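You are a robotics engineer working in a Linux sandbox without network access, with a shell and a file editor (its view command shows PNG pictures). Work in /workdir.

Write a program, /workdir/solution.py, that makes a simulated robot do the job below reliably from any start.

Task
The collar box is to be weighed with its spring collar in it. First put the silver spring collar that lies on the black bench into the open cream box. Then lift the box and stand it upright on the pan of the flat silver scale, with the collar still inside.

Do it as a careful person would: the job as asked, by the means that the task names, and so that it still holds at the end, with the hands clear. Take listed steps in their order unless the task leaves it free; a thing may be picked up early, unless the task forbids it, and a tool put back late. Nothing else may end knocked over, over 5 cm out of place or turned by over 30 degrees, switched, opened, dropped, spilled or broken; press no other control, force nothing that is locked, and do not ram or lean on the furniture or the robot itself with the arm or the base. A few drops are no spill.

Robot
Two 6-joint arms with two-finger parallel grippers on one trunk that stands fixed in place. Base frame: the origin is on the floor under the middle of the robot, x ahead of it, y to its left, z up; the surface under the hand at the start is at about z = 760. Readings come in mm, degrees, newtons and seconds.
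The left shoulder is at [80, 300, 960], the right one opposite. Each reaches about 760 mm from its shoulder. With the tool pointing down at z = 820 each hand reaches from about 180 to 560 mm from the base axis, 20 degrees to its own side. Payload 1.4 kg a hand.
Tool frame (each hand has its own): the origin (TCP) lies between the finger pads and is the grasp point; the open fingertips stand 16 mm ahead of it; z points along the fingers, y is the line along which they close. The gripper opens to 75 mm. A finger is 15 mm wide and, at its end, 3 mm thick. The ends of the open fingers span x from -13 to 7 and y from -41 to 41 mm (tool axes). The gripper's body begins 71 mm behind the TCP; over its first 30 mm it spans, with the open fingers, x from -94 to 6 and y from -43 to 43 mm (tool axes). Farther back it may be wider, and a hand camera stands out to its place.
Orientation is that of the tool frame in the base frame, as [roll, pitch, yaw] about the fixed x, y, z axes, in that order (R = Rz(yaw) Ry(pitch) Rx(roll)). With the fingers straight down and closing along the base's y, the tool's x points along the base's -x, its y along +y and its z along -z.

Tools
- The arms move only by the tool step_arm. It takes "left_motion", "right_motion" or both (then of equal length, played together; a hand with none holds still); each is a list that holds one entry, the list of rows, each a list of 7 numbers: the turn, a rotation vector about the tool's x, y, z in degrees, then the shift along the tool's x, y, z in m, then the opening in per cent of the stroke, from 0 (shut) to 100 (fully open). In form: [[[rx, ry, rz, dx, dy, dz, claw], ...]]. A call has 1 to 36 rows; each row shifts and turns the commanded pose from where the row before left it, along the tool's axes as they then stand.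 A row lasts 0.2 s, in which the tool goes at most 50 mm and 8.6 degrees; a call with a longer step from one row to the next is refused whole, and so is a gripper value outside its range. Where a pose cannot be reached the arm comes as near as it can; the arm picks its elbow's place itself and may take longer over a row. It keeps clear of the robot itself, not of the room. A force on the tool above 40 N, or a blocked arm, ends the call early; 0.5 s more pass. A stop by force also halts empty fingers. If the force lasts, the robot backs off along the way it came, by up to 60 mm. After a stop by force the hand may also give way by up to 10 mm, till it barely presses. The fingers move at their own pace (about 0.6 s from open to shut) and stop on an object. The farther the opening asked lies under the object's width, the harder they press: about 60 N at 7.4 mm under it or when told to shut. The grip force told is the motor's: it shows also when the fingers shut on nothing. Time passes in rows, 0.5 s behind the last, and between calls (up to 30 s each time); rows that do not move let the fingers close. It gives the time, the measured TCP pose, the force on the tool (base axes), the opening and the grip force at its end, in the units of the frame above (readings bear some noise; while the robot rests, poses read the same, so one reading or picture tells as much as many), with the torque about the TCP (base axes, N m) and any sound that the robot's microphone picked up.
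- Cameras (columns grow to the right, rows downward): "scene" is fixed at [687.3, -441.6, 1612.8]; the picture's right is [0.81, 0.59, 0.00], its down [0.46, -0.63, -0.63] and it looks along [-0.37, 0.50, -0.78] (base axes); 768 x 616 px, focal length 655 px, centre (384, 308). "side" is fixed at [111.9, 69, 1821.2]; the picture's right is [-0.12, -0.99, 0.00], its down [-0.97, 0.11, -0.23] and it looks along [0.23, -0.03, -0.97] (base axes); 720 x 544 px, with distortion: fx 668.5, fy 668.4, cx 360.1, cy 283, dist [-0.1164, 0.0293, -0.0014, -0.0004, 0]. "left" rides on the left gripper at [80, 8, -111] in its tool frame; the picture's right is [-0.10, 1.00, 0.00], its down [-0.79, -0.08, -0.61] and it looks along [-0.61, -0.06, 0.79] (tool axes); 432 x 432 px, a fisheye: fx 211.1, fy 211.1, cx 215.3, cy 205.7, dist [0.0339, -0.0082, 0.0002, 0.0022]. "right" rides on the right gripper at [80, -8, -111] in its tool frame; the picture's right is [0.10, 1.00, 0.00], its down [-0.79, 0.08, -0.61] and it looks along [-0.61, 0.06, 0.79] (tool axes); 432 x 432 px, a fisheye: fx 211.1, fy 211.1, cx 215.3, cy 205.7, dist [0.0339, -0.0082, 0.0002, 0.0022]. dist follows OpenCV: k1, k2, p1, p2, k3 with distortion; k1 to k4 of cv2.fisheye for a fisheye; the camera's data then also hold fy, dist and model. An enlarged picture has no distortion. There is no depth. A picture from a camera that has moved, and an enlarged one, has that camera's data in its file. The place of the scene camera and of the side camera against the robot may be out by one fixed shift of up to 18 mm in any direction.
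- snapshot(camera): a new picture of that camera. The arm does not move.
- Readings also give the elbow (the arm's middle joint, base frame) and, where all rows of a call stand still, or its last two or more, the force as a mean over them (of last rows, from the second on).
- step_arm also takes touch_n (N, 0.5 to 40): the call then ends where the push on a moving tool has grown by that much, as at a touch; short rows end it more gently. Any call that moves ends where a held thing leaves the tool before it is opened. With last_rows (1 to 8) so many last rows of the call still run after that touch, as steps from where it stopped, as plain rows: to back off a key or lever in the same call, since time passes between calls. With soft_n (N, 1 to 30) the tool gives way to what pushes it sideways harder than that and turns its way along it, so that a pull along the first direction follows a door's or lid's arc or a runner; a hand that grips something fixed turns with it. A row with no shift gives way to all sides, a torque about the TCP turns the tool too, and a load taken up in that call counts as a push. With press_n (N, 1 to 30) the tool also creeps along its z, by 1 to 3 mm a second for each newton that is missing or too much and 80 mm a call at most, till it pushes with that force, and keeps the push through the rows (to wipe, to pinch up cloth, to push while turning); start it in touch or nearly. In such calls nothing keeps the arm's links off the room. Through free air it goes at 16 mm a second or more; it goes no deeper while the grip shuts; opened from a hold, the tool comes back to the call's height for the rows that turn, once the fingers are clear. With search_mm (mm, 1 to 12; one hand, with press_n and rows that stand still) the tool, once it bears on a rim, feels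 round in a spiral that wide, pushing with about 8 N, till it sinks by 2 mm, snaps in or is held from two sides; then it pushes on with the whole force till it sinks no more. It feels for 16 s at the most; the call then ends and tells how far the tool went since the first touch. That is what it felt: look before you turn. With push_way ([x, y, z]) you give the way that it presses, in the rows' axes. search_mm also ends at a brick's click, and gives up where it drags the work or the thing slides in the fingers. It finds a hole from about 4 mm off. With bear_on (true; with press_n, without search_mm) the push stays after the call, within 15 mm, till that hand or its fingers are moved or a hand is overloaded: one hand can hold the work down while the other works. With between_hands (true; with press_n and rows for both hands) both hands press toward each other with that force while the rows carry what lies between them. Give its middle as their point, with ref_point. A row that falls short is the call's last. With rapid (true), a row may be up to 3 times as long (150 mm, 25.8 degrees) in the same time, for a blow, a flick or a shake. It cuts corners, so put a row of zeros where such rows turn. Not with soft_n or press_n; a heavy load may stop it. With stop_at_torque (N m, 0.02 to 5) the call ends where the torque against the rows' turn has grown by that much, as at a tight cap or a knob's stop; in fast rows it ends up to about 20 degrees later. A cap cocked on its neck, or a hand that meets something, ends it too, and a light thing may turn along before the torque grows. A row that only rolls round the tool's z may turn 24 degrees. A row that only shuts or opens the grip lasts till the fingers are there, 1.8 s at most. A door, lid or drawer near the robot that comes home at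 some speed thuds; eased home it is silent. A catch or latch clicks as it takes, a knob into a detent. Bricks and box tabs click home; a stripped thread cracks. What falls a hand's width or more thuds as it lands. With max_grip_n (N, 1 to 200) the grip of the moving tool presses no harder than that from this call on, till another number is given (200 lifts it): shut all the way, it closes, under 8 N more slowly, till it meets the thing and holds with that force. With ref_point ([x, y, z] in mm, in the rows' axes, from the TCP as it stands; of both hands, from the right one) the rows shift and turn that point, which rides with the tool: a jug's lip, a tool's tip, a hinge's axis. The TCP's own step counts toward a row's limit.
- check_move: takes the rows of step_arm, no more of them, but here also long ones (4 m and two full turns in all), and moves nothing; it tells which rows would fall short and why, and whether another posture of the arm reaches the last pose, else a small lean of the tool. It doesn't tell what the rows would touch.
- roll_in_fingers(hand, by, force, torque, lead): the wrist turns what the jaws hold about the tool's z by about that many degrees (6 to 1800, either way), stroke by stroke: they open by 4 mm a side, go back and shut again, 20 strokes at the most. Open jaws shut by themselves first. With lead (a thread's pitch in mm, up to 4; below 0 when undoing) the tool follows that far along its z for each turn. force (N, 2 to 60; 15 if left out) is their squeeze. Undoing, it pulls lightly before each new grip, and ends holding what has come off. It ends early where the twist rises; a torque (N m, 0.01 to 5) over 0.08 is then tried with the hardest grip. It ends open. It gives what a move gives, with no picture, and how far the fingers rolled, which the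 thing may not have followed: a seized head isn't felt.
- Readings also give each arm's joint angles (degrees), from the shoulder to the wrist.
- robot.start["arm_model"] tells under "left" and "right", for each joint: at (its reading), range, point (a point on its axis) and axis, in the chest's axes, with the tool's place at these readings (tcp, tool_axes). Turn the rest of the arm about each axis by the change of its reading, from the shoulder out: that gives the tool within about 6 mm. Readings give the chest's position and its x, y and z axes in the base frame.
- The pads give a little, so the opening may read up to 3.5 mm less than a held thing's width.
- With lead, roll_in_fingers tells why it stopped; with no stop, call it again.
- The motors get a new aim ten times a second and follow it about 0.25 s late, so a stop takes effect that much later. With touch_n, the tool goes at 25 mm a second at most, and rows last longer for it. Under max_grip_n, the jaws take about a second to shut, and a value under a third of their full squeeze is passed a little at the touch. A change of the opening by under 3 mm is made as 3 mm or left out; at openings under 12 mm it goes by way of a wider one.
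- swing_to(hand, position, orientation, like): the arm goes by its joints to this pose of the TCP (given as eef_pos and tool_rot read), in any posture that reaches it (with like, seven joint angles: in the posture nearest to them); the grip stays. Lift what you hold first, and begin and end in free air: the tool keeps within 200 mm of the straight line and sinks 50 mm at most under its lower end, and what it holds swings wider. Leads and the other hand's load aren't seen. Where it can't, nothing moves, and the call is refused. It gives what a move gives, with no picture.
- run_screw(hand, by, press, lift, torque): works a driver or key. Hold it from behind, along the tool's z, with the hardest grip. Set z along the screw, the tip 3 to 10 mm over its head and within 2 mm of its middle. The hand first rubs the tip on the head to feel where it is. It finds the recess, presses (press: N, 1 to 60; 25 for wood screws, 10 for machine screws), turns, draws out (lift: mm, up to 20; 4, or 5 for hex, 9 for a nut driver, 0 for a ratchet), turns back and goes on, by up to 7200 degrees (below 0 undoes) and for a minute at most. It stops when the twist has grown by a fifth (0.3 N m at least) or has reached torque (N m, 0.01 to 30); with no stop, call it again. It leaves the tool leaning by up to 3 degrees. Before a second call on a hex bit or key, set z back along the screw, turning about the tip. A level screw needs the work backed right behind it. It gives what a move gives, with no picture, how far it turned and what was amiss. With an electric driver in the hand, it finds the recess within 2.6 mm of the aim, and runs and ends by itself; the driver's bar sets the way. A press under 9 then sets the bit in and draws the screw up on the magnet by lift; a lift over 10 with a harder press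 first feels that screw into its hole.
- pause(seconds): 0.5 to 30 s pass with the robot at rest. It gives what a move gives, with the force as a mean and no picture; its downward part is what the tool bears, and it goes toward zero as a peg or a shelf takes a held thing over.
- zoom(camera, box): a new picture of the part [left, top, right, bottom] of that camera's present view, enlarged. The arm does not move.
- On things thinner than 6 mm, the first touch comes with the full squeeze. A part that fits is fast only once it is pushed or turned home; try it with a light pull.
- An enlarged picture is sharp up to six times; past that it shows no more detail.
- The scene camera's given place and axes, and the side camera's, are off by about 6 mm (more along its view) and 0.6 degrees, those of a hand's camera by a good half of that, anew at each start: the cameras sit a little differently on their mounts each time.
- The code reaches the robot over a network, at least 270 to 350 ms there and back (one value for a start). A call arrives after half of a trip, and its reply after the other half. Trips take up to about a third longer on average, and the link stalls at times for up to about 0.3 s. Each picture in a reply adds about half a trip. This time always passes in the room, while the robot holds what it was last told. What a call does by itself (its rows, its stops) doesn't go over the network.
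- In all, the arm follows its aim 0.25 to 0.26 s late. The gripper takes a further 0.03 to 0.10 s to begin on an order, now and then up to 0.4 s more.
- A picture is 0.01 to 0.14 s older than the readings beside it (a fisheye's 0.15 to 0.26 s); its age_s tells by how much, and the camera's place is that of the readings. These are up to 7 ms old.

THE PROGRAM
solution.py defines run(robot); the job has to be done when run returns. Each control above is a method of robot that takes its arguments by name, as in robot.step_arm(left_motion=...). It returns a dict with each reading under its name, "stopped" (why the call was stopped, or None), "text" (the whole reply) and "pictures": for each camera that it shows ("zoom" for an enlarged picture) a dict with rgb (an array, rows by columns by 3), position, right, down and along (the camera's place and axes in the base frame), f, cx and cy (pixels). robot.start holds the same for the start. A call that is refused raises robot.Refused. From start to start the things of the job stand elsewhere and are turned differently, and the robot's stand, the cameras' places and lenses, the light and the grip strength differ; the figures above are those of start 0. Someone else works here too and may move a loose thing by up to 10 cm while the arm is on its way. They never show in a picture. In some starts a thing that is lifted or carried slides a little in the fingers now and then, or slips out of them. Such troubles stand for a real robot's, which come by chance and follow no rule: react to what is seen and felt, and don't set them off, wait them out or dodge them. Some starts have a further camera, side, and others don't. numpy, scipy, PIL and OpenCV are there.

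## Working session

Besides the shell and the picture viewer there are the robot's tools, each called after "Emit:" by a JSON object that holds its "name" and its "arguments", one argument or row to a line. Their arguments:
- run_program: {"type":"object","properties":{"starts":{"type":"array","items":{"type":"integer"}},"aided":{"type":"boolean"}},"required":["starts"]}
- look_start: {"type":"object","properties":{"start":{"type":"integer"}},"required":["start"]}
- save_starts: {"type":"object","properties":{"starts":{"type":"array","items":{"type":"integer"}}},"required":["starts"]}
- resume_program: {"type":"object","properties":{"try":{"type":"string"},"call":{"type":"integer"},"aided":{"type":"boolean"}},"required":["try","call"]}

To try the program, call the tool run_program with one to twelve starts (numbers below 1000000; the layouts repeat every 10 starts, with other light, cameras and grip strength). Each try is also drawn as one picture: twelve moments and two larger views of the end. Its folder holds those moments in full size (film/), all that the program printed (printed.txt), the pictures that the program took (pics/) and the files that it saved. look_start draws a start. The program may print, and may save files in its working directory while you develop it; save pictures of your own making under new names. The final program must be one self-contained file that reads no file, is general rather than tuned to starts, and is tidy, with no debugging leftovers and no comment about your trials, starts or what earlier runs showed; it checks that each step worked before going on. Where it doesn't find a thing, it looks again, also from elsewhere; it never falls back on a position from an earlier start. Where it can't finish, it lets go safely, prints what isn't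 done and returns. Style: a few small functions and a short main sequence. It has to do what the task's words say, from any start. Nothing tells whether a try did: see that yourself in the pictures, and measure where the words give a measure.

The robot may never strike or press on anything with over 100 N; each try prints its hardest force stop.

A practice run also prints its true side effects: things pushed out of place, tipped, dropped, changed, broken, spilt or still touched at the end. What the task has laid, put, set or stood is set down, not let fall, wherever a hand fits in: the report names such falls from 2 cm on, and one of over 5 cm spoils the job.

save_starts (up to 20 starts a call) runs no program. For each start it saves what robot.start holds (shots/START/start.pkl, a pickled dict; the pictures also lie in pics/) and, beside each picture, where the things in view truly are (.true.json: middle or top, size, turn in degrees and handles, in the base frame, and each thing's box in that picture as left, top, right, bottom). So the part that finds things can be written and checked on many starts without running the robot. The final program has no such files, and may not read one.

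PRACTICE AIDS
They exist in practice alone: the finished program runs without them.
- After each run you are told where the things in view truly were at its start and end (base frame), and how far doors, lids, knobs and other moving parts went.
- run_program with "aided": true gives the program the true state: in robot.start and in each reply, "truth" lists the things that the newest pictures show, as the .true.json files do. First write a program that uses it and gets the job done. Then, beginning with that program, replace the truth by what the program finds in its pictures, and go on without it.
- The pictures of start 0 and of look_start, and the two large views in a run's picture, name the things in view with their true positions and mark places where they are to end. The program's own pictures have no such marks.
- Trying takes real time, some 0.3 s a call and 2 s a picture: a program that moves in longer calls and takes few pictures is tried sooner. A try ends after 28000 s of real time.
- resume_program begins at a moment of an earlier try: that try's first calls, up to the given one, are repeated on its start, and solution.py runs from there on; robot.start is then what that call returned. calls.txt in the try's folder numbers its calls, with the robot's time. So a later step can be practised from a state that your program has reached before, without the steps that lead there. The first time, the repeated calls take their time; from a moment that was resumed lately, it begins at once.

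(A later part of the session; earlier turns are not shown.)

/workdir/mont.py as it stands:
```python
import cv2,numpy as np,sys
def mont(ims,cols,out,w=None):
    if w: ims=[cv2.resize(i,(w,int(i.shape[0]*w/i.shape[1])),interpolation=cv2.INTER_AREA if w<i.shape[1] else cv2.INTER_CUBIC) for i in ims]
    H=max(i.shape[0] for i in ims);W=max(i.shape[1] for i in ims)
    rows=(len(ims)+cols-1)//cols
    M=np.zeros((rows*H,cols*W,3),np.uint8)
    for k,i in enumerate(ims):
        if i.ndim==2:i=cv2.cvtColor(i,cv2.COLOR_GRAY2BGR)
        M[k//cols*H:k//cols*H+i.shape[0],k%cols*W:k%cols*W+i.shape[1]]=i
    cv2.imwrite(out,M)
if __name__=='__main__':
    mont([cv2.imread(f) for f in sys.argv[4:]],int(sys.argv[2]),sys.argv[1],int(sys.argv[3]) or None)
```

Emit:
{"name": "run_program", "arguments": {
  "starts": [800,811,822,833,844,855,866,877,898,899,910,925],
  "aided": false
}}

```text
start 800: the program ran to its end; ended at 173 s after 85 calls; force stops 0; side effects: none; picture: runs/028_start800/film.png
truly, at the start (base frame, mm): spring collar middle [459.0, -160.0, 771.0], turned 142.0 degrees; A-marked box middle [412.0, 56.0, 848.0], turned -176.0 degrees; kitchen scale pan top [364.0, 290.0, 778.0], turned -90.0 degrees; kitchen scale middle [346.0, 290.0, 769.0], turned -90.0 degrees; kitchen scale tare button middle [260.0, 235.0, 779.0], slid to -0.0 (shut 0.0, open 2.0); collar grip middle [482.0, -161.0, 775.0], turned to -0.0 degrees (shut 0.0, open 40.0); A-marked box front latch middle [552.0, 65.0, 911.0], turned to 165.0 degrees (shut 0.0, open 165.0); A-marked box rear latch middle [272.0, 47.0, 911.0], turned to 165.0 degrees (shut 0.0, open 165.0); grey latch tongue middle [562.0, 66.0, 904.0], turned to 0.0 degrees (shut 0.0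, open 20.0); grey latch tongue middle [262.0, 46.0, 904.0], turned to 0.0 degrees (shut 0.0, open 20.0)
truly, at the end (base frame, mm): spring collar middle [383.0, 272.0, 792.0], turned 145.0 degrees; A-marked box top [367.0, 291.0, 781.0], turned 144.0 degrees; A-marked box middle [367.0, 291.0, 866.0], turned 144.0 degrees; kitchen scale pan top [364.0, 290.0, 778.0], turned -90.0 degrees; grey latch tongue middle [245.0, 379.0, 922.0], turned to 0.0 degrees (shut 0.0, open 20.0); A-marked box rear latch middle [253.0, 374.0, 929.0], turned to 165.0 degrees (shut 0.0, open 165.0)
truly, parts that move: kitchen scale tare button slides from 0 (shut) to 2 (open) mm: -0 at the start, -0 to -0 on the way, -0 at the end; collar grip turns from 0 (shut) to 40 (open) degrees: -0 at the start, -0 to 3.7 on the way, -0 at the end; A-marked box front latch turns from 0 (shut) to 165 (open) degrees: 165 at the start, 165 to 165 on the way, 165 at the end; A-marked box rear latch turns from 0 (shut) to 165 (open) degrees: 165 at the start, 165 to 165 on the way, 165 at the end; grey latch tongue turns from 0 (shut) to 20 (open) degrees: 0 at the start, 0 to 0 on the way, 0 at the end; grey latch tongue turns from 0 (shut) to 20 (open) degrees: 0 at the start, 0 to 0 on the way, 0 at the end; grey latch tongue turns from 0 (shut) to 20 (open) degrees: 0 at the start, 0 to 0 on the way, 0 at the end; grey latch tongue turns from 0 (shut) to 20 (open) degrees: 0 at the start, 0 to 0 on the way, 0 at the end

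start 811: the program ran to its end; ended at 139 s after 76 calls; force stops 0; side effects: none; picture: runs/028_start811/film.png
truly, at the start (base frame, mm): spring collar middle [652.0, -229.0, 771.0], turned 157.0 degrees; A-marked box top [568.0, -27.0, 763.0], turned 11.0 degrees; A-marked box middle [568.0, -27.0, 848.0], turned 11.0 degrees; kitchen scale pan top [548.0, 228.0, 778.0], turned -90.0 degrees; kitchen scale tare button middle [444.0, 173.0, 779.0], slid to -0.0 (shut 0.0, open 2.0); kitchen scale middle [530.0, 228.0, 769.0], turned -90.0 degrees; grey latch tongue middle [420.0, -55.0, 904.0], turned to 0.0 degrees (shut 0.0, open 20.0); A-marked box front latch middle [430.0, -53.0, 911.0], turned to 165.0 degrees (shut 0.0, open 165.0); collar grip middle [676.0, -223.0, 775.0], turned to -0.0 degrees (shut 0.0, open 40.0); A-marked box rear latch middle [706.0, -1.0, 911.0], turned to 165.0 degrees (shut 0.0, open 165.0); grey latch tongue middle [716.0, 1.0, 904.0], turned to 0.0 degrees (shut 0.0, open 20.0)
truly, at the end (base frame, mm): spring collar middle [596.0, 248.0, 792.0], turned -155.0 degrees; A-marked box top [566.0, 242.0, 781.0], turned 27.0 degrees; A-marked box middle [566.0, 242.0, 866.0], turned 27.0 degrees; kitchen scale pan top [548.0, 228.0, 778.0], turned -90.0 degrees; A-marked box front latch middle [441.0, 179.0, 929.0], turned to 165.0 degrees (shut 0.0, open 165.0); grey latch tongue middle [432.0, 174.0, 922.0], turned to 0.0 degrees (shut 0.0, open 20.0); kitchen scale tare button middle [444.0, 173.0, 779.0], slid to -0.0 (shut 0.0, open 2.0); kitchen scale middle [530.0, 228.0, 769.0], turned -90.0 degrees; collar grip middle [607.0, 269.0, 796.0], turned to -0.0 degrees (shut 0.0, open 40.0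); A-marked box rear latch middle [692.0, 305.0, 929.0], turned to 165.0 degrees (shut 0.0, open 165.0); grey latch tongue middle [701.0, 310.0, 922.0], turned to 0.0 degrees (shut 0.0, open 20.0)
truly, parts that move: kitchen scale tare button slides from 0 (shut) to 2 (open) mm: -0 at the start, -0 to -0 on the way, -0 at the end; grey latch tongue turns from 0 (shut) to 20 (open) degrees: 0 at the start, 0 to 0 on the way, 0 at the end; A-marked box front latch turns from 0 (shut) to 165 (open) degrees: 165 at the start, 165 to 165 on the way, 165 at the end; collar grip turns from 0 (shut) to 40 (open) degrees: -0 at the start, -0 to 3 on the way, -0 at the end; A-marked box rear latch turns from 0 (shut) to 165 (open) degrees: 165 at the start, 165 to 165 on the way, 165 at the end; grey latch tongue turns from 0 (shut) to 20 (open) degrees: 0 at the start, 0 to 0 on the way, 0 at the end; grey latch tongue turns from 0 (shut) to 20 (open) degrees: 0 at the start, 0 to 0 on the way, 0 at the end; grey strap end turns from 0 (shut) to 33 (open) degrees: -0 at the start, -0 to -0 on the way, -0 at the end

start 822: the program ran to its end; ended at 134 s after 73 calls; force stops 0; side effects: none; picture: runs/028_start822/film.png
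truly, at the start (base frame, mm): spring collar middle [503.0, -215.0, 771.0], turned 180.0 degrees; A-marked box top [476.0, 19.0, 763.0], turned 180.0 degrees; A-marked box middle [476.0, 19.0, 848.0], turned 180.0 degrees; kitchen scale pan top [548.0, 255.0, 778.0], turned -90.0 degrees; kitchen scale tare button middle [444.0, 200.0, 779.0], slid to -0.0 (shut 0.0, open 2.0); kitchen scale middle [530.0, 255.0, 769.0], turned -90.0 degrees; collar grip middle [523.0, -201.0, 775.0], turned to -0.0 degrees (shut 0.0, open 40.0); A-marked box front latch middle [617.0, 18.0, 911.0], turned to 165.0 degrees (shut 0.0, open 165.0); grey latch tongue middle [626.0, 18.0, 904.0], turned to 0.0 degrees (shut 0.0, open 20.0)
truly, at the end (base frame, mm): spring collar middle [554.0, 290.0, 792.0], turned -87.0 degrees; A-marked box top [550.0, 259.0, 781.0], turned -88.0 degrees; A-marked box middle [550.0, 259.0, 866.0], turned -88.0 degrees; kitchen scale pan top [548.0, 255.0, 778.0], turned -90.0 degrees; A-marked box front latch middle [544.0, 400.0, 929.0], turned to 165.0 degrees (shut 0.0, open 165.0); grey latch tongue middle [544.0, 410.0, 922.0], turned to 0.0 degrees (shut 0.0, open 20.0); kitchen scale tare button middle [444.0, 200.0, 779.0], slid to -0.0 (shut 0.0, open 2.0); collar grip middle [539.0, 308.0, 796.0], turned to -0.0 degrees (shut 0.0, open 40.0); kitchen scale middle [530.0, 255.0, 769.0], turned -90.0 degrees; A-marked box rear latch middle [555.0, 119.0, 929.0], turned to 165.0 degrees (shut 0.0, open 165.0); grey latch tongue middle [556.0, 109.0, 922.0], turned to 0.0 degrees (shut 0.0, open 20.0)
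truly, parts that move: kitchen scale tare button slides from 0 (shut) to 2 (open) mm: -0 at the start, -0 to -0 on the way, -0 at the end; collar grip turns from 0 (shut) to 40 (open) degrees: -0 at the start, -0 to 2.4 on the way, -0 at the end; A-marked box front latch turns from 0 (shut) to 165 (open) degrees: 165 at the start, 165 to 165 on the way, 165 at the end; grey latch tongue turns from 0 (shut) to 20 (open) degrees: 0 at the start, 0 to 0 on the way, 0 at the end; grey strap end turns from 0 (shut) to 33 (open) degrees: -0 at the start, -0 to -0 on the way, -0 at the end; A-marked box rear latch turns from 0 (shut) to 165 (open) degrees: 165 at the start, 165 to 165 on the way, 165 at the end; grey latch tongue turns from 0 (shut) to 20 (open) degrees: 0 at the start, 0 to 0 on the way, 0 at the end; grey latch tongue turns from 0 (shut) to 20 (open) degrees: 0 at the start, 0 to 0 on the way, 0 at the end

start 833: the program ran to its end; ended at 135 s after 74 calls; force stops 0; side effects: none; picture: runs/028_start833/film.png
truly, at the start (base frame, mm): spring collar middle [564.0, -164.0, 771.0], turned -178.0 degrees; A-marked box top [457.0, 16.0, 763.0], turned 4.0 degrees; A-marked box middle [457.0, 16.0, 848.0], turned 4.0 degrees; kitchen scale pan top [485.0, 240.0, 778.0], turned -90.0 degrees; kitchen scale middle [467.0, 240.0, 769.0], turned -90.0 degrees; kitchen scale tare button middle [381.0, 185.0, 779.0], slid to -0.0 (shut 0.0, open 2.0); collar grip middle [583.0, -150.0, 775.0], turned to -0.0 degrees (shut 0.0, open 40.0); A-marked box rear latch middle [597.0, 26.0, 911.0], turned to 165.0 degrees (shut 0.0, open 165.0); grey latch tongue middle [607.0, 27.0, 904.0], turned to 0.0 degrees (shut 0.0, open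 20.0)
truly, at the end (base frame, mm): spring collar middle [507.0, 220.0, 792.0], turned 143.0 degrees; A-marked box top [485.0, 243.0, 781.0], turned -38.0 degrees; A-marked box middle [485.0, 243.0, 866.0], turned -38.0 degrees; kitchen scale pan top [485.0, 240.0, 778.0], turned -90.0 degrees; kitchen scale tare button middle [381.0, 185.0, 779.0], slid to -0.0 (shut 0.0, open 2.0); kitchen scale middle [467.0, 240.0, 769.0], turned -90.0 degrees; collar grip middle [531.0, 219.0, 796.0], turned to -0.0 degrees (shut 0.0, open 40.0); A-marked box rear latch middle [596.0, 156.0, 929.0], turned to 165.0 degrees (shut 0.0, open 165.0); grey latch tongue middle [603.0, 150.0, 922.0], turned to 0.0 degrees (shut 0.0, open 20.0)
truly, parts that move: kitchen scale tare button slides from 0 (shut) to 2 (open) mm: -0 at the start, -0 to -0 on the way, -0 at the end; collar grip turns from 0 (shut) to 40 (open) degrees: -0 at the start, -0 to 2.5 on the way, -0 at the end; A-marked box rear latch turns from 0 (shut) to 165 (open) degrees: 165 at the start, 165 to 165 on the way, 165 at the end; grey latch tongue turns from 0 (shut) to 20 (open) degrees: 0 at the start, 0 to 0 on the way, 0 at the end; grey strap end turns from 0 (shut) to 33 (open) degrees: -0 at the start, -0 to -0 on the way, -0 at the end; A-marked box lid handle slides from 0 (shut) to 22 (open) mm: -0 at the start, -0 to -0 on the way, -0 at the end; grey latch tongue turns from 0 (shut) to 20 (open) degrees: 0 at the start, 0 to 0 on the way, 0 at the end; grey latch tongue turns from 0 (shut) to 20 (open) degrees: 0 at the start, 0 to 0 on the way, 0 at the end

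start 844: the program ran to its end; ended at 138 s after 72 calls; force stops 0; side effects: none; picture: runs/028_start844/film.png
truly, at the start (base frame, mm): spring collar middle [367.0, -209.0, 771.0], turned -94.0 degrees; A-marked box top [520.0, 93.0, 763.0], turned 0.0 degrees; A-marked box middle [520.0, 93.0, 848.0], turned 0.0 degrees; kitchen scale pan top [498.0, 303.0, 778.0], turned -90.0 degrees; kitchen scale tare button middle [394.0, 248.0, 779.0], slid to -0.0 (shut 0.0, open 2.0); kitchen scale middle [480.0, 303.0, 769.0], turned -90.0 degrees; collar grip middle [354.0, -189.0, 775.0], turned to -0.0 degrees (shut 0.0, open 40.0); A-marked box front latch middle [379.0, 93.0, 911.0], turned to 165.0 degrees (shut 0.0, open 165.0); grey latch tongue middle [370.0, 93.0, 904.0], turned to 0.0 degrees (shut 0.0, open 20.0); A-marked box rear latch middle [661.0, 93.0, 911.0], turned to 165.0 degrees (shut 0.0, open 165.0); grey latch tongue middle [670.0, 93.0, 904.0], turned to 0.0 degrees (shut 0.0, open 20.0)
truly, at the end (base frame, mm): spring collar middle [492.0, 337.0, 792.0], turned -68.0 degrees; A-marked box top [496.0, 304.0, 781.0], turned 93.0 degrees; A-marked box middle [496.0, 304.0, 866.0], turned 93.0 degrees; kitchen scale pan top [498.0, 303.0, 778.0], turned -90.0 degrees; A-marked box rear latch middle [490.0, 444.0, 929.0], turned to 165.0 degrees (shut 0.0, open 165.0); grey latch tongue middle [489.0, 454.0, 922.0], turned to 0.0 degrees (shut 0.0, open 20.0); collar grip middle [472.0, 349.0, 796.0], turned to -0.0 degrees (shut 0.0, open 40.0); kitchen scale tare button middle [394.0, 248.0, 779.0], slid to -0.0 (shut 0.0, open 2.0); A-marked box front latch middle [503.0, 163.0, 929.0], turned to 165.0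 degrees (shut 0.0, open 165.0); grey latch tongue middle [503.0, 154.0, 922.0], turned to 0.0 degrees (shut 0.0, open 20.0); kitchen scale middle [480.0, 303.0, 769.0], turned -90.0 degrees
truly, parts that move: kitchen scale tare button slides from 0 (shut) to 2 (open) mm: -0 at the start, -0 to -0 on the way, -0 at the end; collar grip turns from 0 (shut) to 40 (open) degrees: -0 at the start, -0 to 2.9 on the way, -0 at the end; A-marked box front latch turns from 0 (shut) to 165 (open) degrees: 165 at the start, 165 to 165 on the way, 165 at the end; grey latch tongue turns from 0 (shut) to 20 (open) degrees: 0 at the start, 0 to 0 on the way, 0 at the end; A-marked box rear latch turns from 0 (shut) to 165 (open) degrees: 165 at the start, 165 to 165 on the way, 165 at the end; grey latch tongue turns from 0 (shut) to 20 (open) degrees: 0 at the start, 0 to 0 on the way, 0 at the end; grey latch tongue turns from 0 (shut) to 20 (open) degrees: 0 at the start, 0 to 0 on the way, 0 at the end; grey strap end turns from 0 (shut) to 33 (open) degrees: -0 at the start, -0 to -0 on the way, -0 at the end

start 855: the program ran to its end; ended at 213 s after 101 calls; force stops 0; side effects: none; picture: runs/028_start855/film.png
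truly, at the start (base frame, mm): spring collar middle [585.0, -275.0, 771.0], turned 73.0 degrees; A-marked box top [612.0, -34.0, 763.0], turned 12.0 degrees; A-marked box middle [612.0, -34.0, 848.0], turned 12.0 degrees; kitchen scale pan top [579.0, 190.0, 778.0], turned -90.0 degrees; kitchen scale tare button middle [475.0, 135.0, 779.0], slid to -0.0 (shut 0.0, open 2.0); collar grip middle [592.0, -298.0, 775.0], turned to -0.0 degrees (shut 0.0, open 40.0); kitchen scale middle [561.0, 190.0, 769.0], turned -90.0 degrees; grey latch tongue middle [465.0, -65.0, 904.0], turned to 0.0 degrees (shut 0.0, open 20.0); A-marked box front latch middle [474.0, -63.0, 911.0], turned to 165.0 degrees (shut 0.0, open 165.0)
truly, at the end (base frame, mm): spring collar middle [594.0, 205.0, 792.0], turned -104.0 degrees; A-marked box top [595.0, 198.0, 781.0], turned 82.0 degrees; A-marked box middle [595.0, 198.0, 866.0], turned 82.0 degrees; kitchen scale pan top [579.0, 190.0, 778.0], turned -90.0 degrees; A-marked box rear latch middle [614.0, 338.0, 929.0], turned to 165.0 degrees (shut 0.0, open 165.0); grey latch tongue middle [615.0, 347.0, 922.0], turned to 0.0 degrees (shut 0.0, open 20.0); kitchen scale tare button middle [475.0, 135.0, 779.0], slid to -0.0 (shut 0.0, open 2.0); collar grip middle [585.0, 227.0, 796.0], turned to -0.0 degrees (shut 0.0, open 40.0); kitchen scale middle [561.0, 190.0, 769.0], turned -90.0 degrees; A-marked box front latch middle [576.0, 59.0, 929.0], turned to 165.0 degrees (shut 0.0, open 165.0); grey latch tongue middle [574.0, 49.0, 922.0], turned to 0.0 degrees (shut 0.0, open 20.0)
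truly, parts that move: kitchen scale tare button slides from 0 (shut) to 2 (open) mm: -0 at the start, -0 to -0 on the way, -0 at the end; collar grip turns from 0 (shut) to 40 (open) degrees: -0 at the start, -0 to 3.1 on the way, -0 at the end; grey latch tongue turns from 0 (shut) to 20 (open) degrees: 0 at the start, 0 to 0 on the way, 0 at the end; A-marked box front latch turns from 0 (shut) to 165 (open) degrees: 165 at the start, 165 to 165 on the way, 165 at the end; grey latch tongue turns from 0 (shut) to 20 (open) degrees: 0 at the start, 0 to 0 on the way, 0 at the end; A-marked box rear latch turns from 0 (shut) to 165 (open) degrees: 165 at the start, 165 to 165 on the way, 165 at the end; grey latch tongue turns from 0 (shut) to 20 (open) degrees: 0 at the start, 0 to 0 on the way, 0 at the end; grey strap end turns from 0 (shut) to 33 (open) degrees: -0 at the start, -0 to -0 on the way, -0 at the end

start 866: the program ran to its end; ended at 129 s after 73 calls; force stops 0; side effects: none; picture: runs/028_start866/film.png
truly, at the start (base frame, mm): spring collar middle [344.0, -239.0, 771.0], turned 162.0 degrees; A-marked box top [425.0, -21.0, 763.0], turned -173.0 degrees; A-marked box middle [425.0, -21.0, 848.0], turned -173.0 degrees; kitchen scale pan top [498.0, 223.0, 778.0], turned -90.0 degrees; collar grip middle [367.0, -232.0, 775.0], turned to -0.0 degrees (shut 0.0, open 40.0); kitchen scale middle [480.0, 223.0, 769.0], turned -90.0 degrees; kitchen scale tare button middle [394.0, 168.0, 779.0], slid to -0.0 (shut 0.0, open 2.0); A-marked box front latch middle [565.0, -3.0, 911.0], turned to 165.0 degrees (shut 0.0, open 165.0); grey latch tongue middle [574.0, -2.0, 904.0], turned to 0.0 degrees (shut 0.0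, open 20.0)
truly, at the end (base frame, mm): spring collar middle [507.0, 253.0, 792.0], turned -88.0 degrees; A-marked box top [499.0, 224.0, 781.0], turned -88.0 degrees; A-marked box middle [499.0, 224.0, 866.0], turned -88.0 degrees; kitchen scale pan top [498.0, 223.0, 778.0], turned -90.0 degrees; A-marked box front latch middle [495.0, 365.0, 929.0], turned to 165.0 degrees (shut 0.0, open 165.0); grey latch tongue middle [495.0, 375.0, 922.0], turned to 0.0 degrees (shut 0.0, open 20.0); collar grip middle [493.0, 272.0, 796.0], turned to -0.0 degrees (shut 0.0, open 40.0); kitchen scale tare button middle [394.0, 168.0, 779.0], slid to -0.0 (shut 0.0, open 2.0); kitchen scale middle [480.0, 223.0, 769.0], turned -90.0 degrees; A-marked box rear latch middle [503.0, 84.0, 929.0], turned to 165.0 degrees (shut 0.0, open 165.0); grey latch tongue middle [503.0, 74.0, 922.0], turned to 0.0 degrees (shut 0.0, open 20.0)
truly, parts that move: collar grip turns from 0 (shut) to 40 (open) degrees: -0 at the start, -0 to 3.1 on the way, -0 at the end; kitchen scale tare button slides from 0 (shut) to 2 (open) mm: -0 at the start, -0 to -0 on the way, -0 at the end; A-marked box front latch turns from 0 (shut) to 165 (open) degrees: 165 at the start, 165 to 165 on the way, 165 at the end; grey latch tongue turns from 0 (shut) to 20 (open) degrees: 0 at the start, 0 to 0 on the way, 0 at the end; A-marked box rear latch turns from 0 (shut) to 165 (open) degrees: 165 at the start, 165 to 165 on the way, 165 at the end; grey latch tongue turns from 0 (shut) to 20 (open) degrees: 0 at the start, 0 to 0 on the way, 0 at the end; grey latch tongue turns from 0 (shut) to 20 (open) degrees: 0 at the start, 0 to 0 on the way, 0 at the end; grey latch tongue turns from 0 (shut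) to 20 (open) degrees: 0 at the start, 0 to 0 on the way, 0 at the end

start 877: the program ran to its end; ended at 146 s after 79 calls; force stops 0; side effects: none; picture: runs/028_start877/film.png
truly, at the start (base frame, mm): spring collar middle [625.0, -284.0, 771.0], turned -133.0 degrees; A-marked box top [539.0, 33.0, 763.0], turned -8.0 degrees; A-marked box middle [539.0, 33.0, 848.0], turned -8.0 degrees; kitchen scale pan top [615.0, 290.0, 778.0], turned -90.0 degrees; kitchen scale tare button middle [511.0, 235.0, 779.0], slid to -0.0 (shut 0.0, open 2.0); kitchen scale middle [597.0, 290.0, 769.0], turned -90.0 degrees; grey latch tongue middle [390.0, 53.0, 904.0], turned to 0.0 degrees (shut 0.0, open 20.0); A-marked box front latch middle [400.0, 52.0, 911.0], turned to 165.0 degrees (shut 0.0, open 165.0); collar grip middle [628.0, -260.0, 775.0], turned to -0.0 degrees (shut 0.0, open 40.0); A-marked box rear latch middle [678.0, 14.0, 911.0], turned to 165.0 degrees (shut 0.0, open 165.0); grey latch tongue middle [688.0, 13.0, 904.0], turned to 0.0 degrees (shut 0.0, open 20.0)
truly, at the end (base frame, mm): spring collar middle [616.0, 322.0, 792.0], turned -82.0 degrees; A-marked box top [615.0, 293.0, 781.0], turned 92.0 degrees; A-marked box middle [615.0, 293.0, 866.0], turned 92.0 degrees; kitchen scale pan top [615.0, 290.0, 778.0], turned -90.0 degrees; A-marked box rear latch middle [610.0, 433.0, 929.0], turned to 165.0 degrees (shut 0.0, open 165.0); grey latch tongue middle [609.0, 443.0, 922.0], turned to 0.0 degrees (shut 0.0, open 20.0); kitchen scale tare button middle [511.0, 235.0, 779.0], slid to -0.0 (shut 0.0, open 2.0); collar grip middle [599.0, 340.0, 796.0], turned to -0.0 degrees (shut 0.0, open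 40.0); A-marked box front latch middle [620.0, 152.0, 929.0], turned to 165.0 degrees (shut 0.0, open 165.0); kitchen scale middle [597.0, 290.0, 769.0], turned -90.0 degrees; grey latch tongue middle [620.0, 143.0, 922.0], turned to 0.0 degrees (shut 0.0, open 20.0)
truly, parts that move: kitchen scale tare button slides from 0 (shut) to 2 (open) mm: -0 at the start, -0 to -0 on the way, -0 at the end; grey latch tongue turns from 0 (shut) to 20 (open) degrees: 0 at the start, 0 to 0 on the way, 0 at the end; A-marked box front latch turns from 0 (shut) to 165 (open) degrees: 165 at the start, 165 to 165 on the way, 165 at the end; collar grip turns from 0 (shut) to 40 (open) degrees: -0 at the start, -0 to 2.7 on the way, -0 at the end; A-marked box rear latch turns from 0 (shut) to 165 (open) degrees: 165 at the start, 165 to 165 on the way, 165 at the end; grey latch tongue turns from 0 (shut) to 20 (open) degrees: 0 at the start, 0 to 0 on the way, 0 at the end; grey latch tongue turns from 0 (shut) to 20 (open) degrees: 0 at the start, 0 to 0 on the way, 0 at the end; grey strap end turns from 0 (shut) to 33 (open) degrees: -0 at the start, -0 to -0 on the way, -0 at the end

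start 898: the program ran to its end; ended at 162 s after 88 calls; force stops 0; side effects: none; picture: runs/028_start898/film.png
truly, at the start (base frame, mm): spring collar middle [450.0, -442.0, 771.0], turned -127.0 degrees; A-marked box top [422.0, -238.0, 763.0], turned -173.0 degrees; A-marked box middle [422.0, -238.0, 848.0], turned -173.0 degrees; kitchen scale pan top [448.0, -2.0, 778.0], turned -90.0 degrees; kitchen scale middle [430.0, -2.0, 769.0], turned -90.0 degrees; collar grip middle [451.0, -418.0, 775.0], turned to -0.0 degrees (shut 0.0, open 40.0); grey latch tongue middle [273.0, -256.0, 904.0], turned to 0.0 degrees (shut 0.0, open 20.0); A-marked box rear latch middle [282.0, -254.0, 911.0], turned to 165.0 degrees (shut 0.0, open 165.0); kitchen scale tare button middle [344.0, -57.0, 779.0], slid to -0.0 (shut 0.0, open 2.0)
truly, at the end (base frame, mm): spring collar middle [492.0, 4.0, 792.0], turned 152.0 degrees; A-marked box top [445.0, -1.0, 781.0], turned 143.0 degrees; A-marked box middle [445.0, -1.0, 866.0], turned 143.0 degrees; kitchen scale pan top [448.0, -2.0, 778.0], turned -90.0 degrees; grey latch tongue middle [325.0, 90.0, 922.0], turned to 0.0 degrees (shut 0.0, open 20.0); A-marked box rear latch middle [333.0, 84.0, 929.0], turned to 165.0 degrees (shut 0.0, open 165.0); A-marked box front latch middle [558.0, -85.0, 929.0], turned to 165.0 degrees (shut 0.0, open 165.0); kitchen scale tare button middle [344.0, -57.0, 779.0], slid to -0.0 (shut 0.0, open 2.0); grey latch tongue middle [566.0, -91.0, 922.0], turned to 0.0 degrees (shut 0.0, open 20.0)
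truly, parts that move: collar grip turns from 0 (shut) to 40 (open) degrees: -0 at the start, -0 to 2.6 on the way, -0 at the end; grey latch tongue turns from 0 (shut) to 20 (open) degrees: 0 at the start, 0 to 0 on the way, 0 at the end; A-marked box rear latch turns from 0 (shut) to 165 (open) degrees: 165 at the start, 165 to 165 on the way, 165 at the end; kitchen scale tare button slides from 0 (shut) to 2 (open) mm: -0 at the start, -0 to -0 on the way, -0 at the end; grey latch tongue turns from 0 (shut) to 20 (open) degrees: 0 at the start, 0 to 0 on the way, 0 at the end; A-marked box front latch turns from 0 (shut) to 165 (open) degrees: 165 at the start, 165 to 165 on the way, 165 at the end; grey latch tongue turns from 0 (shut) to 20 (open) degrees: 0 at the start, 0 to 0 on the way, 0 at the end; grey latch tongue turns from 0 (shut) to 20 (open) degrees: 0 at the start, 0 to 0 on the way, 0 at the end

start 899: the program ran to its end; ended at 190 s after 99 calls; force stops 0; side effects: none; picture: runs/028_start899/film.png
truly, at the start (base frame, mm): spring collar middle [447.0, -321.0, 771.0], turned -123.0 degrees; A-marked box middle [661.0, -121.0, 848.0], turned 89.0 degrees; kitchen scale pan top [577.0, 190.0, 778.0], turned -90.0 degrees; collar grip middle [446.0, -297.0, 775.0], turned to -0.0 degrees (shut 0.0, open 40.0); kitchen scale tare button middle [473.0, 135.0, 779.0], slid to -0.0 (shut 0.0, open 2.0); kitchen scale middle [559.0, 190.0, 769.0], turned -90.0 degrees; grey latch tongue middle [659.0, -271.0, 904.0], turned to 0.0 degrees (shut 0.0, open 20.0); A-marked box front latch middle [660.0, -262.0, 911.0], turned to 165.0 degrees (shut 0.0, open 165.0); grey latch tongue middle [663.0, 29.0, 904.0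], turned to 0.0 degrees (shut 0.0, open 20.0); A-marked box rear latch middle [662.0, 20.0, 911.0], turned to 165.0 degrees (shut 0.0, open 165.0)
truly, at the end (base frame, mm): spring collar middle [578.0, 224.0, 792.0], turned -87.0 degrees; A-marked box top [573.0, 192.0, 781.0], turned 92.0 degrees; A-marked box middle [573.0, 192.0, 866.0], turned 92.0 degrees; kitchen scale pan top [577.0, 190.0, 778.0], turned -90.0 degrees
truly, parts that move: collar grip turns from 0 (shut) to 40 (open) degrees: -0 at the start, -0 to 3.3 on the way, -0 at the end; kitchen scale tare button slides from 0 (shut) to 2 (open) mm: -0 at the start, -0 to -0 on the way, -0 at the end; grey latch tongue turns from 0 (shut) to 20 (open) degrees: 0 at the start, 0 to 0 on the way, 0 at the end; A-marked box front latch turns from 0 (shut) to 165 (open) degrees: 165 at the start, 165 to 165 on the way, 165 at the end; grey latch tongue turns from 0 (shut) to 20 (open) degrees: 0 at the start, 0 to 0 on the way, 0 at the end; A-marked box rear latch turns from 0 (shut) to 165 (open) degrees: 165 at the start, 165 to 165 on the way, 165 at the end; grey latch tongue turns from 0 (shut) to 20 (open) degrees: 0 at the start, 0 to 0 on the way, 0 at the end; grey strap end turns from 0 (shut) to 33 (open) degrees: -0 at the start, -0 to -0 on the way, -0 at the end

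start 910: the program ran to its end; ended at 135 s after 77 calls; force stops 0; side effects: none; picture: runs/028_start910/film.png
truly, at the start (base frame, mm): spring collar middle [459.0, -160.0, 771.0], turned 142.0 degrees; A-marked box top [412.0, 56.0, 763.0], turned -176.0 degrees; A-marked box middle [412.0, 56.0, 848.0], turned -176.0 degrees; kitchen scale pan top [364.0, 290.0, 778.0], turned -90.0 degrees; kitchen scale middle [346.0, 290.0, 769.0], turned -90.0 degrees; kitchen scale tare button middle [260.0, 235.0, 779.0], slid to -0.0 (shut 0.0, open 2.0); collar grip middle [482.0, -161.0, 775.0], turned to -0.0 degrees (shut 0.0, open 40.0); A-marked box front latch middle [552.0, 65.0, 911.0], turned to 165.0 degrees (shut 0.0, open 165.0); grey latch tongue middle [562.0, 66.0, 904.0], turned to 0.0 degrees (shut 0.0, open 20.0); grey latch tongue middle [262.0, 46.0, 904.0], turned to 0.0 degrees (shut 0.0, open 20.0)
truly, at the end (base frame, mm): spring collar middle [387.0, 278.0, 792.0], turned 142.0 degrees; A-marked box top [367.0, 296.0, 781.0], turned 144.0 degrees; A-marked box middle [367.0, 296.0, 866.0], turned 144.0 degrees; kitchen scale pan top [364.0, 290.0, 778.0], turned -90.0 degrees; A-marked box front latch middle [481.0, 214.0, 929.0], turned to 165.0 degrees (shut 0.0, open 165.0); grey latch tongue middle [489.0, 208.0, 922.0], turned to 0.0 degrees (shut 0.0, open 20.0); kitchen scale middle [346.0, 290.0, 769.0], turned -90.0 degrees; collar grip middle [411.0, 277.0, 796.0], turned to -0.0 degrees (shut 0.0, open 40.0); kitchen scale tare button middle [260.0, 235.0, 779.0], slid to -0.0 (shut 0.0, open 2.0)
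truly, parts that move: kitchen scale tare button slides from 0 (shut) to 2 (open) mm: -0 at the start, -0 to -0 on the way, -0 at the end; collar grip turns from 0 (shut) to 40 (open) degrees: -0 at the start, -0 to 3.7 on the way, -0 at the end; A-marked box front latch turns from 0 (shut) to 165 (open) degrees: 165 at the start, 165 to 165 on the way, 165 at the end; grey latch tongue turns from 0 (shut) to 20 (open) degrees: 0 at the start, 0 to 0 on the way, 0 at the end; grey latch tongue turns from 0 (shut) to 20 (open) degrees: 0 at the start, 0 to 0 on the way, 0 at the end; A-marked box rear latch turns from 0 (shut) to 165 (open) degrees: 165 at the start, 165 to 165 on the way, 165 at the end; grey latch tongue turns from 0 (shut) to 20 (open) degrees: 0 at the start, 0 to 0 on the way, 0 at the end; grey latch tongue turns from 0 (shut) to 20 (open) degrees: 0 at the start, 0 to 0 on the way, 0 at the end

start 925: the program ran to its end; ended at 185 s after 99 calls; force stops 0; side effects: none; picture: runs/028_start925/film.png
truly, at the start (base frame, mm): spring collar middle [585.0, -275.0, 771.0], turned 73.0 degrees; A-marked box top [612.0, -34.0, 763.0], turned 12.0 degrees; A-marked box middle [612.0, -34.0, 848.0], turned 12.0 degrees; kitchen scale pan top [579.0, 190.0, 778.0], turned -90.0 degrees; kitchen scale tare button middle [475.0, 135.0, 779.0], slid to -0.0 (shut 0.0, open 2.0); collar grip middle [592.0, -298.0, 775.0], turned to -0.0 degrees (shut 0.0, open 40.0); kitchen scale middle [561.0, 190.0, 769.0], turned -90.0 degrees; grey latch tongue middle [465.0, -65.0, 904.0], turned to 0.0 degrees (shut 0.0, open 20.0); A-marked box front latch middle [474.0, -63.0, 911.0], turned to 165.0 degrees (shut 0.0, open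 165.0)
truly, at the end (base frame, mm): spring collar middle [588.0, 206.0, 792.0], turned -101.0 degrees; A-marked box top [591.0, 195.0, 781.0], turned 83.0 degrees; A-marked box middle [591.0, 195.0, 866.0], turned 83.0 degrees; kitchen scale pan top [579.0, 190.0, 778.0], turned -90.0 degrees; A-marked box rear latch middle [608.0, 334.0, 929.0], turned to 165.0 degrees (shut 0.0, open 165.0); grey latch tongue middle [609.0, 344.0, 922.0], turned to 0.0 degrees (shut 0.0, open 20.0); kitchen scale tare button middle [475.0, 135.0, 779.0], slid to -0.0 (shut 0.0, open 2.0); collar grip middle [578.0, 228.0, 796.0], turned to -0.0 degrees (shut 0.0, open 40.0); kitchen scale middle [561.0, 190.0, 769.0], turned -90.0 degrees; A-marked box front latch middle [574.0, 55.0, 929.0], turned to 165.0 degrees (shut 0.0, open 165.0); grey latch tongue middle [572.0, 45.0, 922.0], turned to 0.0 degrees (shut 0.0, open 20.0)
truly, parts that move: kitchen scale tare button slides from 0 (shut) to 2 (open) mm: -0 at the start, -0 to -0 on the way, -0 at the end; collar grip turns from 0 (shut) to 40 (open) degrees: -0 at the start, -0 to 2.7 on the way, -0 at the end; grey latch tongue turns from 0 (shut) to 20 (open) degrees: 0 at the start, 0 to 0 on the way, 0 at the end; A-marked box front latch turns from 0 (shut) to 165 (open) degrees: 165 at the start, 165 to 165 on the way, 165 at the end; grey latch tongue turns from 0 (shut) to 20 (open) degrees: 0 at the start, 0 to 0 on the way, 0 at the end; A-marked box rear latch turns from 0 (shut) to 165 (open) degrees: 165 at the start, 165 to 165 on the way, 165 at the end; grey latch tongue turns from 0 (shut) to 20 (open) degrees: 0 at the start, 0 to 0 on the way, 0 at the end; grey strap end turns from 0 (shut) to 33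 (open) degrees: -0 at the start, -0 to -0 on the way, -0 at the end
```

```bash
cd /workdir; wc -c runs/028_start*/printed.txt | head -13; cat runs/028_start*/printed.txt; ls runs/028_start800 runs/028_start800/film; head -12 runs/028_start898/calls.txt | cut -c1-220; md5sum solution.py t/final_v7.py
```

```text
0 runs/028_start800/printed.txt
0 runs/028_start811/printed.txt
0 runs/028_start822/printed.txt
0 runs/028_start833/printed.txt
0 runs/028_start844/printed.txt
0 runs/028_start855/printed.txt
0 runs/028_start866/printed.txt
0 runs/028_start877/printed.txt
0 runs/028_start898/printed.txt
0 runs/028_start899/printed.txt
0 runs/028_start910/printed.txt
0 runs/028_start925/printed.txt
0 total
runs/028_start800:
calls.txt
film
film.png
pics
printed.txt
solution.py

runs/028_start800/film:
00_0s.png
01_9s.png
02_19s.png
03_35s.png
04_48s.png
05_62s.png
06_89s.png
07_101s.png
08_119s.png
09_132s.png
10_160s.png
11_173s.png
1 4.3 s step_arm
2 7.3 s step_arm
3 7.6 s snapshot
4 8.7 s zoom
5 10.1 s snapshot
6 11.2 s zoom
7 11.8 s snapshot
8 16.0 s zoom
9 22.9 s step_arm
10 23.9 s step_arm
11 24.2 s zoom
12 24.9 s snapshot
69ceb93cc08c84d13335664c0c17c45e  solution.py
69ceb93cc08c84d13335664c0c17c45e  t/final_v7.py
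```

View /workdir/runs/028_start898/film.png

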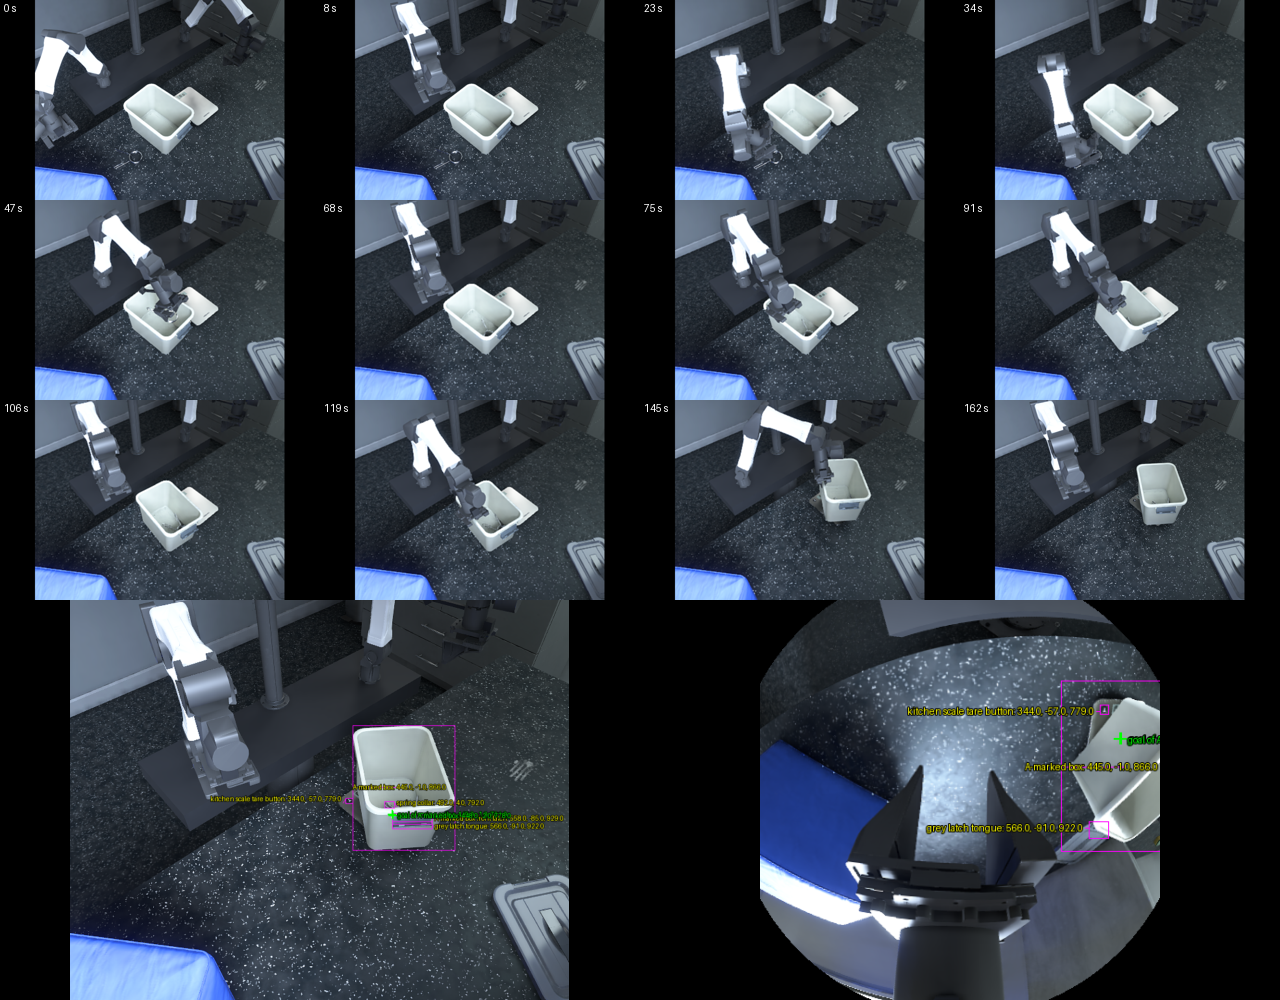

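```bash
cd /workdir && python3 mont.py v/a.png 4 470 $(for d in runs/028_start*; do ls $d/film/11_*; done) && python3 mont.py v/b.png 12 160 $(for k in 800 811 822 833 844 855 866 877 899 910 925; do ls runs/028_start$k/film/*; done); for d in runs/028_start*; do echo -n "$d "; awk '{printf "%s", substr($4,1,2)=="st"?".":substr($4,1,1)}' $d/calls.txt; echo; done
```

```text
runs/028_start800 ..szszszzz.s....zs.......s..sz..........s.zszzz.s...sz.....zs..zs.zs..zs.zs.zs.....zz
runs/028_start811 ..szszsz..zs.........s..sz..........s.zsz..sz.......zs.zs.zs..zs..zs......zz
runs/028_start822 ..szszsz..zs........s..sz.........s.zsz..sz.......zs.zs.zs..zs.zs......zz
runs/028_start833 ..szszsz...zs........s..sz.........s.zsz.sz.......zs...zs.zs.zs.zs......zz
runs/028_start844 ..szszsz..zs.......s...sz........s.zsz.sz......zs...zs..zs.zs.zs......zz
runs/028_start855 ..szszszsz...sz......z..z.z......z..zs........s...sz..........s.zz..sz......zs.zs..zs.zs..zs.......zz
runs/028_start866 ..szszsz.zs.........s..sz.........s.zsz..sz.......zs..zs.zs..zs.zs.....zz
runs/028_start877 ..szszsz..zs..........s...sz..........s.zsz..sz......zs..zs.zs..zs..zs.......zz
runs/028_start898 ..szszsz..zs......s..sz.......s.zsz.sz......zs...zs....zz..sz.....zs.zs.zs.zs.zs......zz
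runs/028_start899 ..szszszsz...sz.....z.z..z.z.......z..zs........s...sz.......s.zz.sz......zs..zs..zs..zs.zs......zz
runs/028_start910 ..szszsz..zs.........s..sz..........s.zsz.sz......zs.zs..zs.zs.zs..zs......zz
runs/028_start925 ..szszszsz...sz.....z.z.z......z..zs........s...sz...........s.zz..sz......zs..zs.zs.zs.zs.......zz
```

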